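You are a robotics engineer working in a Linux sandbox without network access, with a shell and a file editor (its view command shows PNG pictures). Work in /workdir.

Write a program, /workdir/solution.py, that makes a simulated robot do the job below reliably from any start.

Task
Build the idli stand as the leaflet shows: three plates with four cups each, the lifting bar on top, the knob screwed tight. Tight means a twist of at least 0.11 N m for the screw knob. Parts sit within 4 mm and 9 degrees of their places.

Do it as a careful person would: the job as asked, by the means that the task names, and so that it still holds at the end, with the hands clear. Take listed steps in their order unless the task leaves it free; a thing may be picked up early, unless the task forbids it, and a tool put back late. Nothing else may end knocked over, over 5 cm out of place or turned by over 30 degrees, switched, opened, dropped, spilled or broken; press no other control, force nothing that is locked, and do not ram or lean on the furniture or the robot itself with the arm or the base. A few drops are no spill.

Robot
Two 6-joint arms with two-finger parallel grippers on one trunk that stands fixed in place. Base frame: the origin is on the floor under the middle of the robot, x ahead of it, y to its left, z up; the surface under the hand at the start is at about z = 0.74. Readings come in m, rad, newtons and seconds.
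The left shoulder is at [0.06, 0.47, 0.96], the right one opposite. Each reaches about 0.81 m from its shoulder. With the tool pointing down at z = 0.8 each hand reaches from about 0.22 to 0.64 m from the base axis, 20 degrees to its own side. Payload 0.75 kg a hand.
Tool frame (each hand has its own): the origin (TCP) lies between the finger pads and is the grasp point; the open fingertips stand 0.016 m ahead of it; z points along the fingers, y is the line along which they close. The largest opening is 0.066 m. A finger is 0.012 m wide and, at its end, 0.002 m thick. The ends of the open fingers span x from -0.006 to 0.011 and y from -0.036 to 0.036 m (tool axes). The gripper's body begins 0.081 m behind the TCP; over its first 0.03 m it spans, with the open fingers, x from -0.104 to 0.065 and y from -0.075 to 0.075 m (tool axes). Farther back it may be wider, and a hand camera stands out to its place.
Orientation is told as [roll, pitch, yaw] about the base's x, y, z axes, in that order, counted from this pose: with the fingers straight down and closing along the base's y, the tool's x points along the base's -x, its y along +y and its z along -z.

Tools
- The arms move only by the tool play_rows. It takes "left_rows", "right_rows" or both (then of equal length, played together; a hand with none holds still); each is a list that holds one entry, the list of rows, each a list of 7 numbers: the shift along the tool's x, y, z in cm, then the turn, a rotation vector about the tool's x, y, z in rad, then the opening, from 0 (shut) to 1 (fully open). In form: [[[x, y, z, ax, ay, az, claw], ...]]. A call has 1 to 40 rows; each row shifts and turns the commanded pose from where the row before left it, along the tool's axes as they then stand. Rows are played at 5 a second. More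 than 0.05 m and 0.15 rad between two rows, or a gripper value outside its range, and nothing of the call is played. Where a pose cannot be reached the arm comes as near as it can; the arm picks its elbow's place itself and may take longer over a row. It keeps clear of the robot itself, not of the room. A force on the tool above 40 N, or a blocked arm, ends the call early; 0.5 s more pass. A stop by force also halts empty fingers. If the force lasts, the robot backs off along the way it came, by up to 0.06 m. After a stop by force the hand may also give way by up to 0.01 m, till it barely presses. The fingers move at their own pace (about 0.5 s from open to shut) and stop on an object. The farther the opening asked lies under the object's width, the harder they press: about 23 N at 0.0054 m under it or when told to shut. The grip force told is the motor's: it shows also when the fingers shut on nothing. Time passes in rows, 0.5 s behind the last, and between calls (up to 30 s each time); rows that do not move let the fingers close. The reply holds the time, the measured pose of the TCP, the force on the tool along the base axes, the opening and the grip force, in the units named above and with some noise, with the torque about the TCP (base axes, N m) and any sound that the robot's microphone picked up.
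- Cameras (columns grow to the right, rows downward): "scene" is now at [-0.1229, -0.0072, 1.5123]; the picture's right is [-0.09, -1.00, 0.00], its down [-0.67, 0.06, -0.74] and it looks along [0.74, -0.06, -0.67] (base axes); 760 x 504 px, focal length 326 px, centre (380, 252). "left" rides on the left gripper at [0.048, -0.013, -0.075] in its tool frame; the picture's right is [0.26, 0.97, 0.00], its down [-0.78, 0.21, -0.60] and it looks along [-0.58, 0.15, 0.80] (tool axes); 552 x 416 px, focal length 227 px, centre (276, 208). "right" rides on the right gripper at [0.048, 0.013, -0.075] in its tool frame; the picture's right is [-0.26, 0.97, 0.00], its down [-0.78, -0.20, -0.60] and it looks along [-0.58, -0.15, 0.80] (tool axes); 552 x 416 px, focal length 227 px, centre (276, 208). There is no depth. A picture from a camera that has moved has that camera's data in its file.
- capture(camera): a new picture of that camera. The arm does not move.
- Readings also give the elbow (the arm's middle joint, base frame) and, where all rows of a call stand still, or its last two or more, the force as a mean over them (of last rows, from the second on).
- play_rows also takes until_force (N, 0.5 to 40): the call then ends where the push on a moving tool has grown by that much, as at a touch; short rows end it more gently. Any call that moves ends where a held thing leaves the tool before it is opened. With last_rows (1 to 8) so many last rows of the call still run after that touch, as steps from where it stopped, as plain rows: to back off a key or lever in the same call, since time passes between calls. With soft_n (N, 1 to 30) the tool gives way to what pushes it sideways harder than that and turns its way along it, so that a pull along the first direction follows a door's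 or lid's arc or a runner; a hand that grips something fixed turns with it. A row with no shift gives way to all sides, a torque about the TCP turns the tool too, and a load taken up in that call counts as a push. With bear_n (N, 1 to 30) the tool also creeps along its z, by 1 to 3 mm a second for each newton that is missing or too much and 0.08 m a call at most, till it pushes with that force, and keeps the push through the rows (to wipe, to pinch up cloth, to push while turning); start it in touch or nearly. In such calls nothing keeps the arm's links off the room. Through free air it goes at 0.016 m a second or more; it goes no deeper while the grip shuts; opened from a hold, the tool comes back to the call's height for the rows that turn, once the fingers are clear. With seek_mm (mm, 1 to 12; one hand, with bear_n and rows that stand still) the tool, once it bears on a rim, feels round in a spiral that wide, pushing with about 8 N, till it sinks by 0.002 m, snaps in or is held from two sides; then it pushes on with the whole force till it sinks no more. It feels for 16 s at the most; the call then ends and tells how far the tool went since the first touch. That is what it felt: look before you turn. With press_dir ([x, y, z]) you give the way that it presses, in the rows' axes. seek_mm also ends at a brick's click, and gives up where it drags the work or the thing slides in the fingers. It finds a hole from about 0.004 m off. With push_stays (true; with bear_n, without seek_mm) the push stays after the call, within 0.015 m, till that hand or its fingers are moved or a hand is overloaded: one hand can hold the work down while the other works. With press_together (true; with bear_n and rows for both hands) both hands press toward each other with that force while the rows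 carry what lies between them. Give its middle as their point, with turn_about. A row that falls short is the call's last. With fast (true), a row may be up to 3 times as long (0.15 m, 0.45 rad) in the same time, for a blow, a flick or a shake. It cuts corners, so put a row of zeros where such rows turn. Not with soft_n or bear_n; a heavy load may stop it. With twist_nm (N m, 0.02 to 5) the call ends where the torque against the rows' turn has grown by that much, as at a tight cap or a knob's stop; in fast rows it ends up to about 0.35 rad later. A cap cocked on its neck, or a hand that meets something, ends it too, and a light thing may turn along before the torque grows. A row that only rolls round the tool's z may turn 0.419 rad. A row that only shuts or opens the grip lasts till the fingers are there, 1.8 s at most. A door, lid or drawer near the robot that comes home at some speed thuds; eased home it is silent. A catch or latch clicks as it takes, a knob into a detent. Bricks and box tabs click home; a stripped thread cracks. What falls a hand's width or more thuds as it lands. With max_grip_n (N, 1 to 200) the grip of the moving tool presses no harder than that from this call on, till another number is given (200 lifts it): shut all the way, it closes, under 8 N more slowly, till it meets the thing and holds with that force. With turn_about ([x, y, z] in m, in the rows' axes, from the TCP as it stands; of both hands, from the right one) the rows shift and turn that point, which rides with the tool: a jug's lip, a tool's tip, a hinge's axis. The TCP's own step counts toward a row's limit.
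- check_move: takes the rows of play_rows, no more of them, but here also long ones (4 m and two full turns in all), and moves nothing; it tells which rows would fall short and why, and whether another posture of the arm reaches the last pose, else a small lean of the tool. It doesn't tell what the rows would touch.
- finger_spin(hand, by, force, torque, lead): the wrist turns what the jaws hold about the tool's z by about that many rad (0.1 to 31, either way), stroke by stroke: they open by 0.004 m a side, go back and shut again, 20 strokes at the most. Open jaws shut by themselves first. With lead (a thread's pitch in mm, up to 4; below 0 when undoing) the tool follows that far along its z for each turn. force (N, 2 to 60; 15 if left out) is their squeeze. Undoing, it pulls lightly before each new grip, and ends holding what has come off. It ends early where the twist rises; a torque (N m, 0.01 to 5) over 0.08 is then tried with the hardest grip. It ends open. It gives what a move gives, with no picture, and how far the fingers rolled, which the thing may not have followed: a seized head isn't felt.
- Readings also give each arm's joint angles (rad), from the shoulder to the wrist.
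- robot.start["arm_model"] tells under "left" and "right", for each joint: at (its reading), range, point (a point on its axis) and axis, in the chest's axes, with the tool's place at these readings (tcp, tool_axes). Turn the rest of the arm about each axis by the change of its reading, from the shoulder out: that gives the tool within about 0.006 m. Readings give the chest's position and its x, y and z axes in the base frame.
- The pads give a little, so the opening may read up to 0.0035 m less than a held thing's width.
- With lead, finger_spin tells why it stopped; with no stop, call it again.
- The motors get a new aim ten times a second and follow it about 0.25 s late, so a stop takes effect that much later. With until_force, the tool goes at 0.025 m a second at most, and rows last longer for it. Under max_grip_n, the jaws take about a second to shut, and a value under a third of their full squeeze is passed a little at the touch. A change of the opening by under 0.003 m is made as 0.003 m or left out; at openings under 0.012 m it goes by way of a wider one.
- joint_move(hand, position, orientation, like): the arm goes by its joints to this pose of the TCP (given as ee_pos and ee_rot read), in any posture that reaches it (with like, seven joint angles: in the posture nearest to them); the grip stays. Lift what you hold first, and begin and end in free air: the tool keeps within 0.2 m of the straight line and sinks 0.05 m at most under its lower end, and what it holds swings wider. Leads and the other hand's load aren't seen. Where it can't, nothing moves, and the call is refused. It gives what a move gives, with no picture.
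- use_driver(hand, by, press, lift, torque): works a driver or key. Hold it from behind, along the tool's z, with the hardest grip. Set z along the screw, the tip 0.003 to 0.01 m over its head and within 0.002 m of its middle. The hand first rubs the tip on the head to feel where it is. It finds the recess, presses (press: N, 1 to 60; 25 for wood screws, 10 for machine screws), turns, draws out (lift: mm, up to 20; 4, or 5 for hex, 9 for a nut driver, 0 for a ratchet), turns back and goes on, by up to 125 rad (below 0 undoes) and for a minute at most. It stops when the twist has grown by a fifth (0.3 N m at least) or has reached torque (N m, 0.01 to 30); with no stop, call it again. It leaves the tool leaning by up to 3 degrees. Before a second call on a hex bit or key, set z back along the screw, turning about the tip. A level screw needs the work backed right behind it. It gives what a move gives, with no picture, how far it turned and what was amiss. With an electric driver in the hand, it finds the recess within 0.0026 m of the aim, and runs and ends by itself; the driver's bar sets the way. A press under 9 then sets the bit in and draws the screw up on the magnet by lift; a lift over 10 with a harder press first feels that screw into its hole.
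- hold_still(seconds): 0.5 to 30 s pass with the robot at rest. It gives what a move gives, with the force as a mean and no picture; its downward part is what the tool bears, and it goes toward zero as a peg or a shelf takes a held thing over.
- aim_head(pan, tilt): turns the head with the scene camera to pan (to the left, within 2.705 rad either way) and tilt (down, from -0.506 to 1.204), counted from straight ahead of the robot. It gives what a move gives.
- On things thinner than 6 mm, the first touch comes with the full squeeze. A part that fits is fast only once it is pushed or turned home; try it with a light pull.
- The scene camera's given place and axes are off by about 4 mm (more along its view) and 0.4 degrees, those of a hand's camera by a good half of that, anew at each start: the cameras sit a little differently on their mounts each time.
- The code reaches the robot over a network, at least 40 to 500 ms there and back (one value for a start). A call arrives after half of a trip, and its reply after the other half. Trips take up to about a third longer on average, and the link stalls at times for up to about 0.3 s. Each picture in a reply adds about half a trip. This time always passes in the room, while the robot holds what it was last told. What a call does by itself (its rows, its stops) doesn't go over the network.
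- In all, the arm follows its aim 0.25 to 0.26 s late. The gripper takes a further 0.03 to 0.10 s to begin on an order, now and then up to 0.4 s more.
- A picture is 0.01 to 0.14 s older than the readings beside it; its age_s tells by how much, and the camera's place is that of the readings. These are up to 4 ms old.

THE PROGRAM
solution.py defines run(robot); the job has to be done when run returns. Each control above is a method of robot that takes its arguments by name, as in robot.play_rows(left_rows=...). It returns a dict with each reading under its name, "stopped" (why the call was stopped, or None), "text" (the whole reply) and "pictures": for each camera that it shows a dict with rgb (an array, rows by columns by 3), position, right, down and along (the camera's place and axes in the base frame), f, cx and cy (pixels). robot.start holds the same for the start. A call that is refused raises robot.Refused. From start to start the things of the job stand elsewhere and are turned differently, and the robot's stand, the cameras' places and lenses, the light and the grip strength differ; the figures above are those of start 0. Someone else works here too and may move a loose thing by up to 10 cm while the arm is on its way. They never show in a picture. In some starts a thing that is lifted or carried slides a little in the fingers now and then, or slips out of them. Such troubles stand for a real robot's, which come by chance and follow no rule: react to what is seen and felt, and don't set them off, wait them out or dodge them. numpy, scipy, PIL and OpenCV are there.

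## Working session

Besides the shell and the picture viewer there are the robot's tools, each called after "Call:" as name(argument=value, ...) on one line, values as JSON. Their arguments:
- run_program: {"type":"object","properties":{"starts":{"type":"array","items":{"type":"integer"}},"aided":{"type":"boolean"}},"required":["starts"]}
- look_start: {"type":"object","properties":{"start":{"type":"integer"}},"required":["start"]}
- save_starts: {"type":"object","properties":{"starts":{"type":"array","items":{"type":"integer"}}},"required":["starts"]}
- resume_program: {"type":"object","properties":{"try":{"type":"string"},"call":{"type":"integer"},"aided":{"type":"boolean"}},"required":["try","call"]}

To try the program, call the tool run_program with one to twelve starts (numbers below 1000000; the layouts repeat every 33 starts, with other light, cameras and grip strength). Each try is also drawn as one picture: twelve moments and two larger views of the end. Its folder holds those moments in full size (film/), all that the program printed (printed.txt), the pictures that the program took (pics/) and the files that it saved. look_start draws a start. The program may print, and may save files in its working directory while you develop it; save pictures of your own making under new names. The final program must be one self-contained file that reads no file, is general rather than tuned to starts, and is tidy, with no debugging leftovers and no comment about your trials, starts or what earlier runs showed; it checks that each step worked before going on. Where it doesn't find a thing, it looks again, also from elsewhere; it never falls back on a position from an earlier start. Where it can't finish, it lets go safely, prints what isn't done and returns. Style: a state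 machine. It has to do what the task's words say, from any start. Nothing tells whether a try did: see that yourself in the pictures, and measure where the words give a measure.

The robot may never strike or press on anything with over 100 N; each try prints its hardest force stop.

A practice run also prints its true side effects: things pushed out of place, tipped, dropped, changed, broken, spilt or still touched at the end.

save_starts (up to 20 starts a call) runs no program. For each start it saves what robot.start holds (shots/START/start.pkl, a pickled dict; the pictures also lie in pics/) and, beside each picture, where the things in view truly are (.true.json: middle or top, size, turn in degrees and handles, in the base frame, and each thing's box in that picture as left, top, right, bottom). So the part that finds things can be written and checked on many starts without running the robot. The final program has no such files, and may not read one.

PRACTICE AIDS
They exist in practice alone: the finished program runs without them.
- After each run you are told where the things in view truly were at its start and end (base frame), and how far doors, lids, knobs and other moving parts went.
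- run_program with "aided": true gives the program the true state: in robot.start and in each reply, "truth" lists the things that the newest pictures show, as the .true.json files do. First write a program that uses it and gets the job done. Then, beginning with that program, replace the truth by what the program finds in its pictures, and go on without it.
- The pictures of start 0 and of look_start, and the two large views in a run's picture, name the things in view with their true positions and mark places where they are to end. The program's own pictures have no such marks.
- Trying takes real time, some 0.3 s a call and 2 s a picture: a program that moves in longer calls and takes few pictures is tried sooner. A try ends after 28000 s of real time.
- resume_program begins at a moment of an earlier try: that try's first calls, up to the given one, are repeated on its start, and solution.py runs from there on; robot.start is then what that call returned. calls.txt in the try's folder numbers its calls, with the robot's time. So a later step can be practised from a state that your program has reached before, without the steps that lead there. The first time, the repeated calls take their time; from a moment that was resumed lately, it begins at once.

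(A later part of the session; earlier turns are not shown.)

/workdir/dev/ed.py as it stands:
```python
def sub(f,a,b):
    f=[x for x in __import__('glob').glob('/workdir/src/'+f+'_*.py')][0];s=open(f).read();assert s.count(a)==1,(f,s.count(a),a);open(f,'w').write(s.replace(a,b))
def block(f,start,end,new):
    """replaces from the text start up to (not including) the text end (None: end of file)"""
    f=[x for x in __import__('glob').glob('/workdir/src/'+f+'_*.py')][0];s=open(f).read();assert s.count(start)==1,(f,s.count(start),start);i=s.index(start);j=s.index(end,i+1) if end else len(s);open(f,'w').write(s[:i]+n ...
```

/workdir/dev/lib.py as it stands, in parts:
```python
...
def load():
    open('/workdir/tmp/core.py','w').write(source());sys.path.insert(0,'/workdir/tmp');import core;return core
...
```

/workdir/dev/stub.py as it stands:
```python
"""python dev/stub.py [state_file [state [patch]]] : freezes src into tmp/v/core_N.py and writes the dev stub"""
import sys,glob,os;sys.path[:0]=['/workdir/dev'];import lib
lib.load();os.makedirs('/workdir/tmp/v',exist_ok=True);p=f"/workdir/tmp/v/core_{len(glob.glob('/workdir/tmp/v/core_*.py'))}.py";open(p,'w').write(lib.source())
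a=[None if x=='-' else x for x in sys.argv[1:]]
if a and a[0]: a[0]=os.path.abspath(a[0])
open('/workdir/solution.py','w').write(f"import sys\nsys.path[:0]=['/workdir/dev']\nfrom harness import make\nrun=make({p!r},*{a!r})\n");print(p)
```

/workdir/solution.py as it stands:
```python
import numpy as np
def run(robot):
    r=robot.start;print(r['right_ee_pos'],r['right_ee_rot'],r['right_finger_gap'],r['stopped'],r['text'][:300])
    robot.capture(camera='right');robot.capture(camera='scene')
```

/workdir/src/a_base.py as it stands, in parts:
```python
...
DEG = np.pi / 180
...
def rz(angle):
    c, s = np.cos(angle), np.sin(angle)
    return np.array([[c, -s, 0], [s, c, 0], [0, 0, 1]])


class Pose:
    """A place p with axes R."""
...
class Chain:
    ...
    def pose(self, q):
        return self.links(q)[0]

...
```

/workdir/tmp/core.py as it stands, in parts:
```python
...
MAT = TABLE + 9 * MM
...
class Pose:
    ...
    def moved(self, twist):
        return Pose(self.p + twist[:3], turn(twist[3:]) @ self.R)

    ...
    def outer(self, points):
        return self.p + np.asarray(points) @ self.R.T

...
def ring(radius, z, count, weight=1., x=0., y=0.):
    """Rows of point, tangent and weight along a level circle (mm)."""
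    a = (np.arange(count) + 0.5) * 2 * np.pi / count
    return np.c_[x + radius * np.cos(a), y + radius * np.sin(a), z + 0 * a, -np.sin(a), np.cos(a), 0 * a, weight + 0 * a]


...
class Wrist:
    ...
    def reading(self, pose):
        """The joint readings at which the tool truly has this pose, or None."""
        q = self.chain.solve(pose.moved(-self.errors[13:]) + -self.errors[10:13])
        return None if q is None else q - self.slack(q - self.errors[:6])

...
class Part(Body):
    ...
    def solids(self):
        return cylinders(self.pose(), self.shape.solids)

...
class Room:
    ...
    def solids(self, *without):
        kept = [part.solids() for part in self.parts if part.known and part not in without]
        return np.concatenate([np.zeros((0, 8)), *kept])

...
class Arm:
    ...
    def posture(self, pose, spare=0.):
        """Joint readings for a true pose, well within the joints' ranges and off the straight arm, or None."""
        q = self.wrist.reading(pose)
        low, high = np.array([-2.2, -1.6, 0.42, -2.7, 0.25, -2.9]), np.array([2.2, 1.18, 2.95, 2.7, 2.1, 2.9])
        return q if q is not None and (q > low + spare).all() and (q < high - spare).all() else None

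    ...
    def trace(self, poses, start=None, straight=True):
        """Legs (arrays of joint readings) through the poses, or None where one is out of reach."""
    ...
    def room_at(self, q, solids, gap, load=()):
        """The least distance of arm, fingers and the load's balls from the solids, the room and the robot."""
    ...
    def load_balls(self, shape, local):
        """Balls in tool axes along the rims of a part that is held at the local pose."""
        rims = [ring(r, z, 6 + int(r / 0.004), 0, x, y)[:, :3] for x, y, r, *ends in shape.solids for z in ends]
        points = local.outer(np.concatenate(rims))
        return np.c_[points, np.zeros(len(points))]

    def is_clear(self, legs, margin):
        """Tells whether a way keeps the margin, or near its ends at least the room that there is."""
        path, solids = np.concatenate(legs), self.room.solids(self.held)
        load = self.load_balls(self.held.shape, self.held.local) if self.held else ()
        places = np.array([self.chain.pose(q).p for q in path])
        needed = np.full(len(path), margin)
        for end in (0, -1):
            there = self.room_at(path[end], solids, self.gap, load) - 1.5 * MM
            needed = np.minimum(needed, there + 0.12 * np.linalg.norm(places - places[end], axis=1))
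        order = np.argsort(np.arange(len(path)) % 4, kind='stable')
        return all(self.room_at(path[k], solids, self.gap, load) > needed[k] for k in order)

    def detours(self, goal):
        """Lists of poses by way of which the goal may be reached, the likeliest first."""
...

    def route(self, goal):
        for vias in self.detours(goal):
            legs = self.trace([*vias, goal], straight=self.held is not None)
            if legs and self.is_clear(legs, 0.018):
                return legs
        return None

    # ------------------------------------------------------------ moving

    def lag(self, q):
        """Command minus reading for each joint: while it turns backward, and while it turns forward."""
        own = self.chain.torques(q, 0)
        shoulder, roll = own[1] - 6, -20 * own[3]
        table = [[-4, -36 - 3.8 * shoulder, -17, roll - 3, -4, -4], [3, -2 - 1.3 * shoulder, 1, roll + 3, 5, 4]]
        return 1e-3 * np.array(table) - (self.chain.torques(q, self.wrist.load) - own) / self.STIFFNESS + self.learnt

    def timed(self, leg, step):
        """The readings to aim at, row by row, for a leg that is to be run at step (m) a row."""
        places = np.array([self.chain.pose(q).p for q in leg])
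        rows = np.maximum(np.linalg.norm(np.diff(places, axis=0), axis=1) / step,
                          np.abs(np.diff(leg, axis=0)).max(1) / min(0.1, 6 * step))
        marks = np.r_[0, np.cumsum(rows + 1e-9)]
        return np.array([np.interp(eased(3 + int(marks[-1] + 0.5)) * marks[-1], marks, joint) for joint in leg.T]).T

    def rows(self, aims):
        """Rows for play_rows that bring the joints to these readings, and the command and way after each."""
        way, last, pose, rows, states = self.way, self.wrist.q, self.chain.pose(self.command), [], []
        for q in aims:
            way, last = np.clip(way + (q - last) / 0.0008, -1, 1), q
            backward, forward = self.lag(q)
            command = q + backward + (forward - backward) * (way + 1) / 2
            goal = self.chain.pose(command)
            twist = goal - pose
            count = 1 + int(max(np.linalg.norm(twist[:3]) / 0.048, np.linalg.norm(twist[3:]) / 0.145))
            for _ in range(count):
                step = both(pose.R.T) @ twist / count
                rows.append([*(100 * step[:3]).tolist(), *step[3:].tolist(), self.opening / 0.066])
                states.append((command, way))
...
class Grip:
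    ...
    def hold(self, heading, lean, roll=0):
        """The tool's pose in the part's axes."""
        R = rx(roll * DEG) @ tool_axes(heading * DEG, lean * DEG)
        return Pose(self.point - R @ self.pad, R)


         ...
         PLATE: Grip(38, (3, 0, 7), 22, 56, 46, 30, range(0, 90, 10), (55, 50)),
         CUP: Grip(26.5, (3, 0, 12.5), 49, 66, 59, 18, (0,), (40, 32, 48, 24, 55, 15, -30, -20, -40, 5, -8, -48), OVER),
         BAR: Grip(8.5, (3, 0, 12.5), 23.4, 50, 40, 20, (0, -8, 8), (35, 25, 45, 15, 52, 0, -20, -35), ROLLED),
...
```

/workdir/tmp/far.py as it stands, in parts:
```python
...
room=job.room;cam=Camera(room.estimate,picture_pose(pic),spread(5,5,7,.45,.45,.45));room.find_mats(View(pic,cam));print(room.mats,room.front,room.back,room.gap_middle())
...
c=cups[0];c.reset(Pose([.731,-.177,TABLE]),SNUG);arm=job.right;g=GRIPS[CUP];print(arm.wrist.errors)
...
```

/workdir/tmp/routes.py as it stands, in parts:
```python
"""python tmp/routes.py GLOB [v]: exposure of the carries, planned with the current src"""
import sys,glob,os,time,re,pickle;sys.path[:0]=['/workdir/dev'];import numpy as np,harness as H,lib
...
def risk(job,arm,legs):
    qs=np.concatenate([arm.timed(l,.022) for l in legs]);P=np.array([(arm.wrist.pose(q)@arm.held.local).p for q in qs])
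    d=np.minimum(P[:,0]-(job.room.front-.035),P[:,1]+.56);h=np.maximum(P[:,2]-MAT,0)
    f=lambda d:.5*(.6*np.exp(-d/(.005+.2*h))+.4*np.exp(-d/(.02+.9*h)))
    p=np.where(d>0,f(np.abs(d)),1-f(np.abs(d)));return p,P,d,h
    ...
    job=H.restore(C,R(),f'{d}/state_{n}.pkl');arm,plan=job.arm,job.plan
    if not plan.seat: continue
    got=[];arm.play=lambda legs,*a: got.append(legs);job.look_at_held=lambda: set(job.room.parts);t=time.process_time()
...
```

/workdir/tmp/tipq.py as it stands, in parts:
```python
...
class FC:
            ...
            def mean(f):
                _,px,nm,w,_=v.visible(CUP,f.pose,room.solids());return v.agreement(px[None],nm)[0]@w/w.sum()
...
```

```bash
cd /workdir && cat >> tmp/far.py <<'E'
print('raw')
for lean in (32,40,44,48,52,55,60,65,70):
  for hd in (15,23.6,30,45,60):
    t=c.pose()@Pose(R=rz(hd*DEG))@g.hold(0,lean);q=arm.wrist.reading(t);print(lean,hd,None if q is None else q.round(2), None if q is None else round(arm.room_at(q,room.solids(c),.066)*1e3,1),end=' | ')
  print()
E
python tmp/far.py | tail -10; sed -n 1,12p src/a_base.py >/dev/null; python - <<'E'
import pickle
s=pickle.load(open('/workdir/shots/0/start.pkl','rb'));print([ (j['range']) for j in s['arm_model']['right']['joints']] if 'joints' in s['arm_model']['right'] else s['arm_model']['right'].keys())
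E
```

```text
raw
32 15 None None | 32 23.6 None None | 32 30 None None | 32 45 None None | 32 60 None None | 
40 15 [ 0.45  1.31  0.42 -0.18  0.74  0.31] 12.5 | 40 23.6 [ 0.41  1.29  0.46 -0.01  0.7   0.04] 7.8 | 40 30 [ 0.39  1.3   0.43  0.13  0.73 -0.17] 4.6 | 40 45 None None | 40 60 None None | 
44 15 [ 0.45  1.23  0.63 -0.26  0.56  0.39] 12.6 | 44 23.6 [ 0.41  1.21  0.65 -0.    0.52  0.04] 7.9 | 44 30 [ 0.39  1.22  0.64  0.19  0.54 -0.23] 4.7 | 44 45 [ 0.33  1.33  0.41  0.47  0.76 -0.67] -1.6 | 44 60 None None | 
48 15 [ 0.45  1.18  0.75 -0.37  0.41  0.51] 12.7 | 48 23.6 [ 0.41  1.17  0.78 -0.    0.37  0.03] 8.0 | 48 30 [ 0.38  1.18  0.76  0.29  0.4  -0.33] 4.8 | 48 45 [ 0.32  1.26  0.59  0.63  0.62 -0.84] -1.5 | 48 60 None None | 
52 15 [ 0.46  1.16  0.85 -0.58  0.29  0.72] 12.9 | 52 23.6 [0.41 1.15 0.87 0.01 0.23 0.03] 8.2 | 52 30 [ 0.38  1.15  0.85  0.47  0.27 -0.52] 5.0 | 52 45 [ 0.31  1.23  0.7   0.83  0.53 -1.04] -1.4 | 52 60 None None | 
55 15 [ 0.46  1.15  0.9  -0.87  0.22  1.  ] 8.6 | 55 23.6 [0.41 1.14 0.92 0.02 0.13 0.01] 8.3 | 55 30 [ 0.38  1.14  0.91  0.75  0.2  -0.8 ] 5.1 | 55 45 [ 0.31  1.21  0.76  1.    0.48 -1.21] -1.3 | 55 60 None None | 
60 15 [ 0.46  1.14  0.97 -1.67  0.18  1.81] -1.0 | 60 23.6 [ 0.41  1.13  0.99  3.    0.05 -2.97] -1.0 | 60 30 [ 0.38  1.14  0.98  1.73  0.15 -1.77] -1.0 | 60 45 [ 0.3   1.2   0.84  1.33  0.45 -1.54] -1.1 | 60 60 [ 0.23  1.43  0.37  1.05  0.83 -1.34] -5.5 | 
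65 15 [ 0.47  1.15  1.02 -2.3   0.25  2.44] -10.6 | 65 23.6 [ 0.41  1.14  1.04  3.1   0.19 -3.07] -10.7 | 65 30 [ 0.37  1.15  1.03  2.42  0.23 -2.46] -10.7 | 65 45 [ 0.29  1.21  0.89  1.64  0.47 -1.85] -10.7 | 65 60 [ 0.22  1.41  0.47  1.24  0.8  -1.53] -10.7 | 
70 15 [ 0.47  1.17  1.05 -2.57  0.36  2.71] -20.2 | 70 23.6 [ 0.41  1.16  1.07  3.11  0.33 -3.08] -20.2 | 70 30 [ 0.37  1.16  1.06  2.66  0.35 -2.71] -20.2 | 70 45 [ 0.28  1.23  0.92  1.89  0.52 -2.1 ] -20.3 | 70 60 [ 0.21  1.42  0.5   1.41  0.8  -1.69] -20.3 | 
dict_keys(['at', 'range', 'point', 'axis', 'slides', 'tcp', 'tool_axes'])
```

```bash
cd /workdir && python - <<'E'
import pickle,glob,json,numpy as np
s=pickle.load(open('/workdir/shots/0/start.pkl','rb'));print(s['arm_model']['right']['range'])
# farthest cups / plates in all layouts
far=[]
for k in range(32):
    f=glob.glob(f'/workdir/shots/{k}/pics/*scene*.true.json')[0];T=json.load(open(f));T=T if isinstance(T,list) else T.get('things',T)
    for t in T:
        c=np.array(t.get('centre') or t.get('middle'))
        if 'cup' in t['name']: far.append((round(float(np.hypot(c[0]-.06,c[1]+.47)),3),k,'cup',c.round(3).tolist(),t.get('tilt')))
        if 'plate' in t['name']: far.append((round(float(np.hypot(c[0]-.06,c[1]-.47)),3),k,'plate',c.round(3).tolist(),t.get('tilt')))
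for x in sorted(far,reverse=True)[:14]: print(x)
E
```

```text
[[-3.05433, 3.05433], [-1.81514, 1.22173], [0.0, 0.0], [0.03491, 3.10669], [-3.05433, 3.05433], [-1.8326, 2.19911], [-3.05433, 3.05433]]
(0.726, 27, 'cup', [0.696, -0.12, 0.765], 0)
(0.724, 18, 'cup', [0.69, -0.113, 0.765], 0)
(0.718, 6, 'cup', [0.757, -0.299, 0.756], 0)
(0.717, 26, 'cup', [0.736, -0.23, 0.756], 0)
(0.713, 19, 'cup', [0.635, -0.049, 0.756], 0)
(0.71, 27, 'cup', [0.723, -0.216, 0.761], 63)
(0.706, 5, 'cup', [0.663, -0.103, 0.756], 0)
(0.705, 31, 'cup', [0.633, -0.06, 0.756], 0)
(0.702, 1, 'cup', [0.614, -0.039, 0.756], 0)
(0.701, 15, 'cup', [0.724, -0.244, 0.756], 0)
(0.7, 0, 'cup', [0.749, -0.346, 0.756], 0)
(0.692, 16, 'cup', [0.601, -0.039, 0.756], 0)
(0.69, 26, 'cup', [0.648, -0.109, 0.765], 0)
(0.69, 21, 'cup', [0.743, -0.369, 0.756], 0)
```

```bash
cd /workdir && python - <<'E'
import sys;sys.path[:0]=['dev']
from ed import *
sub('f','''np.array([2.2, 1.18, 2.95, 2.7, 2.1, 2.9])
        return q if q is not None and (q > low + spare).all() and (q < high - spare).all() else None''',
'''np.array([2.2, 1.215, 2.95, 2.7, 2.1, 2.9])
        spare = spare * np.array([1, 0.5, 1, 1, 1, 1])
        return q if q is not None and (q > low + spare).all() and (q < high - spare).all() else None''')
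sub('g',"(40, 32, 48, 24, 55, 15, -30, -20, -40, 5, -8, -48)","(40, 32, 48, 24, 55, 15, -30, -20, -40, 5, -8, -48, 52)")
block('f','    def route(self, goal):','    # ------------------------------------------------------------ moving','''    def route(self, goal):
        for vias in self.detours(goal):
            legs = self.trace([*vias, goal], straight=self.held is not None)
            if legs and self.is_clear(legs, 0.018):
                return self.safer([*vias, goal], legs) if self.held else legs
        return None

    def exposure(self, poses):
        """The cost of carrying the held part through the poses: for being long, high up, or near the table's edge."""
        cost, shares = 0., np.linspace(0.1, 0.9, 5)[:, None]
        for start, end in zip([self.pose(), *poses], poses):
            x, y, z = ((1 - shares) * start.outer(self.held.local.p) + shares * end.outer(self.held.local.p)).T
            inset, twist = np.minimum(x - self.room.front + 0.05, y + 0.58), end - start
            fall = 1 / (1 + np.exp(2 * inset / (0.02 + 0.6 * np.maximum(z - MAT, 0))))
            cost += (fall.mean() + 0.02) * (0.05 + max(np.linalg.norm(twist[:3]), 0.22 * np.linalg.norm(twist[3:])))
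        return cost

    def safer(self, poses, legs):
        """Bends a way at random, keeping each change that leaves it clear and makes it less exposed."""
        random, cost, checks = np.random.default_rng(0), self.exposure(poses), 0
        for _ in range(1500):
            trial, k = list(poses), random.integers(len(poses))
            if k == len(poses) - 1 or random.random() < 0.25:
                start = poses[k - 1] if k else self.pose()
                trial.insert(k, start.moved(random.uniform(0.2, 0.8) * (poses[k] - start)))
            twist = random.normal(0, [0.03, 0.03, 0.02, 0, 0, 0.2]) * random.choice([0.5, 1, 2.5])
            for j in range(k, min(k + random.integers(1, 3), len(trial) - 1)):
                trial[j] = trial[j].moved(twist)
            if random.random() < 0.15:
                del trial[random.integers(len(trial) - 1)]
            if self.exposure(trial) < 0.97 * cost and checks < 120:
                found, checks = self.trace(trial), checks + 1
                if found and self.is_clear(found, 0.022):
                    poses, legs, cost = trial, found, self.exposure(trial)
        return legs

''')
s=open('tmp/routes.py').read().replace("front-.035","front-.05").replace("P[:,1]+.56","P[:,1]+.58");open('tmp/routes.py','w').write(s)
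E
python tmp/far.py | sed -n 5,12p | cut -c1-150
sed -i 's/^    if not plan.seat: continue/    if not plan.seat: continue\n    if os.environ.get("OLD"): arm.safer=lambda p,l:l/' tmp/routes.py
(OLD=1 python tmp/routes.py '026_start3[3-7]' | tail -1) ; time python tmp/routes.py '026_start3[3-7]'
```

```text
[-0.006  0.004 -0.003  0.012 -0.015 -0.046 -0.     0.001 -0.006 -0.003 -0.002  0.001  0.001 -0.    -0.     0.    -0.001  0.    -0.001]
48 15 [ 0.45  1.18  0.75 -0.37  0.41  0.51] [np.float64(12.7), np.float64(14.1), np.float64(23.7), np.float64(58.9)] 1.5
48 30 [ 0.38  1.18  0.76  0.29  0.4  -0.33] [np.float64(4.8), np.float64(6.2), np.float64(15.8), np.float64(47.3)] 0.8
raw
32 15 None None | 32 23.6 None None | 32 30 None None | 32 45 None None | 32 60 None None | 
40 15 [ 0.45  1.31  0.42 -0.18  0.74  0.31] 12.5 | 40 23.6 [ 0.41  1.29  0.46 -0.01  0.7   0.04] 7.8 | 40 30 [ 0.39  1.3   0.43  0.13  0.73 -0.17] 4.6
44 15 [ 0.45  1.23  0.63 -0.26  0.56  0.39] 12.6 | 44 23.6 [ 0.41  1.21  0.65 -0.    0.52  0.04] 7.9 | 44 30 [ 0.39  1.22  0.64  0.19  0.54 -0.23] 4.7
48 15 [ 0.45  1.18  0.75 -0.37  0.41  0.51] 12.7 | 48 23.6 [ 0.41  1.17  0.78 -0.    0.37  0.03] 8.0 | 48 30 [ 0.38  1.18  0.76  0.29  0.4  -0.33] 4.8
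mean risk 0.0893 exposure 3.176 rows 31.8 cpu 0.46 4.6
0 plate 4 risk 0.072 rows 23 hmax 0.226 dmin 0.114 d0 0.299 d1 0.114 cpu 3.3 legs 2.0 p0 0.007 p1 0.140 worst dmin 0.112
1 cup 4 risk 0.041 rows 18 hmax 0.054 dmin 0.095 d0 0.116 d1 0.114 cpu 3.2 legs 2.0 p0 0.053 p1 0.044 worst dmin 0.054
2 cup 4 risk 0.046 rows 25 hmax 0.107 dmin 0.100 d0 0.197 d1 0.115 cpu 3.9 legs 2.2 p0 0.019 p1 0.033 worst dmin 0.042
3 cup 4 risk 0.031 rows 18 hmax 0.056 dmin 0.098 d0 0.182 d1 0.113 cpu 3.2 legs 2.0 p0 0.021 p1 0.044 worst dmin 0.066
4 cup 4 risk 0.050 rows 23 hmax 0.076 dmin 0.066 d0 0.155 d1 0.112 cpu 5.3 legs 2.2 p0 0.041 p1 0.035 worst dmin 0.037
5 plate 5 risk 0.050 rows 37 hmax 0.225 dmin 0.116 d0 0.143 d1 0.116 cpu 5.1 legs 3.0 p0 0.036 p1 0.137 worst dmin 0.112
6 cup 4 risk 0.021 rows 23 hmax 0.099 dmin 0.152 d0 0.279 d1 0.164 cpu 3.1 legs 2.0 p0 0.012 p1 0.044 worst dmin 0.113
7 cup 4 risk 0.080 rows 34 hmax 0.220 dmin 0.101 d0 0.248 d1 0.105 cpu 5.7 legs 2.5 p0 0.011 p1 0.080 worst dmin 0.089
8 cup 4 risk 0.056 rows 30 hmax 0.125 dmin 0.071 d0 0.293 d1 0.071 cpu 4.3 legs 2.5 p0 0.004 p1 0.122 worst dmin 0.065
9 cup 4 risk 0.036 rows 15 hmax 0.098 dmin 0.130 d0 0.219 d1 0.130 cpu 1.7 legs 1.0 p0 0.013 p1 0.062 worst dmin 0.123
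10 plate 4 risk 0.057 rows 33 hmax 0.226 dmin 0.117 d0 0.354 d1 0.117 cpu 3.4 legs 2.2 p0 0.003 p1 0.136 worst dmin 0.112
11 cup 4 risk 0.034 rows 26 hmax 0.154 dmin 0.132 d0 0.204 d1 0.146 cpu 3.6 legs 2.2 p0 0.017 p1 0.082 worst dmin 0.102
12 cup 4 risk 0.035 rows 34 hmax 0.158 dmin 0.111 d0 0.184 d1 0.135 cpu 4.6 legs 2.8 p0 0.024 p1 0.094 worst dmin 0.080
13 cup 4 risk 0.061 rows 38 hmax 0.188 dmin 0.087 d0 0.176 d1 0.087 cpu 4.7 legs 3.0 p0 0.017 p1 0.143 worst dmin 0.065
14 cup 4 risk 0.050 rows 29 hmax 0.159 dmin 0.100 d0 0.233 d1 0.100 cpu 4.2 legs 2.2 p0 0.006 p1 0.128 worst dmin 0.065
15 bar 4 risk 0.066 rows 29 hmax 0.239 dmin 0.117 d0 0.176 d1 0.117 cpu 3.6 legs 2.5 p0 0.018 p1 0.136 worst dmin 0.112
16 knob 4 risk 0.068 rows 28 hmax 0.216 dmin 0.108 d0 0.114 d1 0.118 cpu 4.0 legs 2.5 p0 0.043 p1 0.136 worst dmin 0.105
mean risk 0.0504 exposure 1.464 rows 27.4 cpu 3.95 9.8
real	4m34.934s
user	4m34.226s
sys	0m0.104s
```

```bash
cd /workdir && python - <<'E'
import sys;sys.path[:0]=['dev']
from ed import *
sub('f','''        """Balls in tool axes along the rims of a part that is held at the local pose."""
        rims = [ring(r, z, 6 + int(r / 0.004), 0, x, y)[:, :3] for x, y, r, *ends in shape.solids for z in ends]
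''','''        """Balls in tool axes along the rims and over the faces of a part that is held at the local pose."""
        rims = [ring(r, z, 6 + int(r / 0.004), 0, x, y)[:, :3]
                for x, y, radius, *ends in shape.solids for z in ends for r in np.arange(radius, 0, -0.04)]
''')
sub('f','def is_clear(self, legs, margin):','def is_clear(self, legs, margin, widening):')
sub('f','there + 0.12 * np','there + widening * np')
sub('f','self.is_clear(legs, 0.018)','self.is_clear(legs, 0.018, 0.12)')
block('f','    def exposure(self, poses):','    # ------------------------------------------------------------ moving','''    def exposure(self, poses):
        """The cost of carrying the held part from pose to pose: for being long, high up, or near the table's edge."""
        places = np.array([pose.outer(self.held.local.p) for pose in poses])
        x, y, z = np.linspace(places[:-1], places[1:], 11)[1::2].T
        inset = np.minimum(x - self.room.front + 0.05, y + 0.58)
        falls = 1 / (1 + np.exp(2 * inset / (0.02 + 0.6 * np.maximum(z - MAT, 0))))
        turns = [np.linalg.norm(a.R - b.R) for a, b in zip(poses, poses[1:])]
        return (falls.mean(1) + 0.02) @ (0.05 + np.maximum(np.linalg.norm(np.diff(places, axis=0), axis=1), 0.16 * np.array(turns)))

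    def safer(self, poses, legs):
        """Bends a way at random, keeping each change that leaves it well clear and makes it less exposed."""
        random, cost, checks = np.random.default_rng(0), self.exposure(poses), 0
        for _ in range(1200):
            way, k = list(poses), random.integers(1, len(poses))
            if k == len(way) - 1 or random.random() < 0.25:
                way.insert(k, way[k - 1].moved(random.uniform(0.2, 0.8) * (way[k] - way[k - 1])))
            twist = random.normal(0, [0.03, 0.03, 0.02, 0, 0, 0.2]) * random.choice([0.5, 1, 2.5])
            for j in range(k, min(k + random.integers(1, 3), len(way) - 1)):
                way[j] = way[j].moved(twist)
            if random.random() < 0.15:
                del way[random.integers(1, len(way) - 1)]
            if checks < 100 and self.exposure(way) < 0.97 * cost:
                found, checks = self.trace(way[1:]), checks + 1
                if found and self.is_clear(found, 0.024, 0.25):
                    poses, legs, cost = way, found, self.exposure(way)
        return legs

''')
sub('f','self.safer([*vias, goal], legs)','self.safer([self.pose(), *vias, goal], legs)')
E
time python tmp/routes.py '026_start3[3-7]' | cut -c1-140
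```

```text
0 plate 4 risk 0.070 rows 25 hmax 0.234 dmin 0.114 d0 0.301 d1 0.114 cpu 2.5 legs 2.2 p0 0.006 p1 0.140 worst dmin 0.112
1 cup 4 risk 0.046 rows 18 hmax 0.054 dmin 0.093 d0 0.117 d1 0.114 cpu 1.7 legs 2.0 p0 0.052 p1 0.044 worst dmin 0.049
2 cup 4 risk 0.057 rows 25 hmax 0.119 dmin 0.101 d0 0.194 d1 0.115 cpu 2.4 legs 2.0 p0 0.022 p1 0.033 worst dmin 0.048
3 cup 4 risk 0.041 rows 23 hmax 0.074 dmin 0.094 d0 0.185 d1 0.113 cpu 2.4 legs 2.8 p0 0.021 p1 0.044 worst dmin 0.058
4 cup 4 risk 0.066 rows 24 hmax 0.099 dmin 0.061 d0 0.156 d1 0.112 cpu 4.2 legs 2.2 p0 0.043 p1 0.035 worst dmin 0.026
5 plate 5 risk 0.056 rows 38 hmax 0.239 dmin 0.116 d0 0.143 d1 0.116 cpu 3.6 legs 3.2 p0 0.037 p1 0.137 worst dmin 0.112
6 cup 4 risk 0.022 rows 22 hmax 0.099 dmin 0.152 d0 0.279 d1 0.164 cpu 2.1 legs 2.0 p0 0.012 p1 0.044 worst dmin 0.113
7 cup 4 risk 0.093 rows 38 hmax 0.245 dmin 0.105 d0 0.247 d1 0.105 cpu 4.2 legs 2.5 p0 0.013 p1 0.080 worst dmin 0.099
8 cup 4 risk 0.072 rows 27 hmax 0.130 dmin 0.071 d0 0.293 d1 0.071 cpu 3.2 legs 2.5 p0 0.005 p1 0.122 worst dmin 0.065
9 cup 4 risk 0.036 rows 15 hmax 0.098 dmin 0.130 d0 0.219 d1 0.130 cpu 0.7 legs 1.0 p0 0.013 p1 0.062 worst dmin 0.123
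10 plate 4 risk 0.062 rows 32 hmax 0.233 dmin 0.117 d0 0.353 d1 0.117 cpu 2.9 legs 2.0 p0 0.003 p1 0.136 worst dmin 0.112
11 cup 4 risk 0.037 rows 28 hmax 0.161 dmin 0.132 d0 0.204 d1 0.146 cpu 3.0 legs 2.2 p0 0.017 p1 0.082 worst dmin 0.102
12 cup 4 risk 0.038 rows 39 hmax 0.159 dmin 0.111 d0 0.185 d1 0.135 cpu 3.6 legs 2.8 p0 0.025 p1 0.094 worst dmin 0.079
13 cup 4 risk 0.070 rows 37 hmax 0.191 dmin 0.087 d0 0.176 d1 0.087 cpu 3.8 legs 3.0 p0 0.018 p1 0.143 worst dmin 0.066
14 cup 4 risk 0.055 rows 30 hmax 0.163 dmin 0.100 d0 0.232 d1 0.100 cpu 3.2 legs 2.2 p0 0.006 p1 0.128 worst dmin 0.065
15 bar 4 risk 0.073 rows 30 hmax 0.240 dmin 0.117 d0 0.174 d1 0.117 cpu 2.6 legs 2.5 p0 0.018 p1 0.136 worst dmin 0.112
16 knob 4 risk 0.056 rows 33 hmax 0.233 dmin 0.110 d0 0.116 d1 0.118 cpu 3.2 legs 3.0 p0 0.039 p1 0.136 worst dmin 0.106
mean risk 0.0559 exposure 1.713 rows 28.7 cpu 2.92 8.6
real	3m23.299s
user	3m22.735s
sys	0m0.107s
```

```bash
cd /workdir; python dev/stub.py; cat tmp/kd.py
```

```text
/workdir/tmp/v/core_18.py
import sys,re,glob
for f in sorted(glob.glob(f'runs/{sys.argv[1]}*/log.txt')):
    o=[];srch=0
    for l in open(f):
        w=l.split()
        if 'search ->' in l: srch+=1;continue
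        if srch and ('choose -> fetch' in l or 'size_up ->' in l): o.append(f's{srch}');srch=0
        if 'choose -> fetch' in l and 'S0' not in l: o.append('\n   '+w[0]+' '+w[7]+' '+l[l.index('['):l.index(']')+1]+' t'+' '.join(l.split('tilt')[1].split()[k] for k in(0,1,3,7)))
        if 'size_up ->' in l: o.append('SZ')
        if 'fetch -> carry' in l: o.append('G'+l.split('gap')[1].split()[0])
        if 'RAISED' in l: o.append('!'+w[2]+':'+l.split("Trouble(")[-1][:28].strip())
        if 'thread ->' in l: o.append('thr')
        if 'verify ->' in l: o.append('OK')
    print(f[5:16],' '.join(o)[:int(sys.argv[2])])
```

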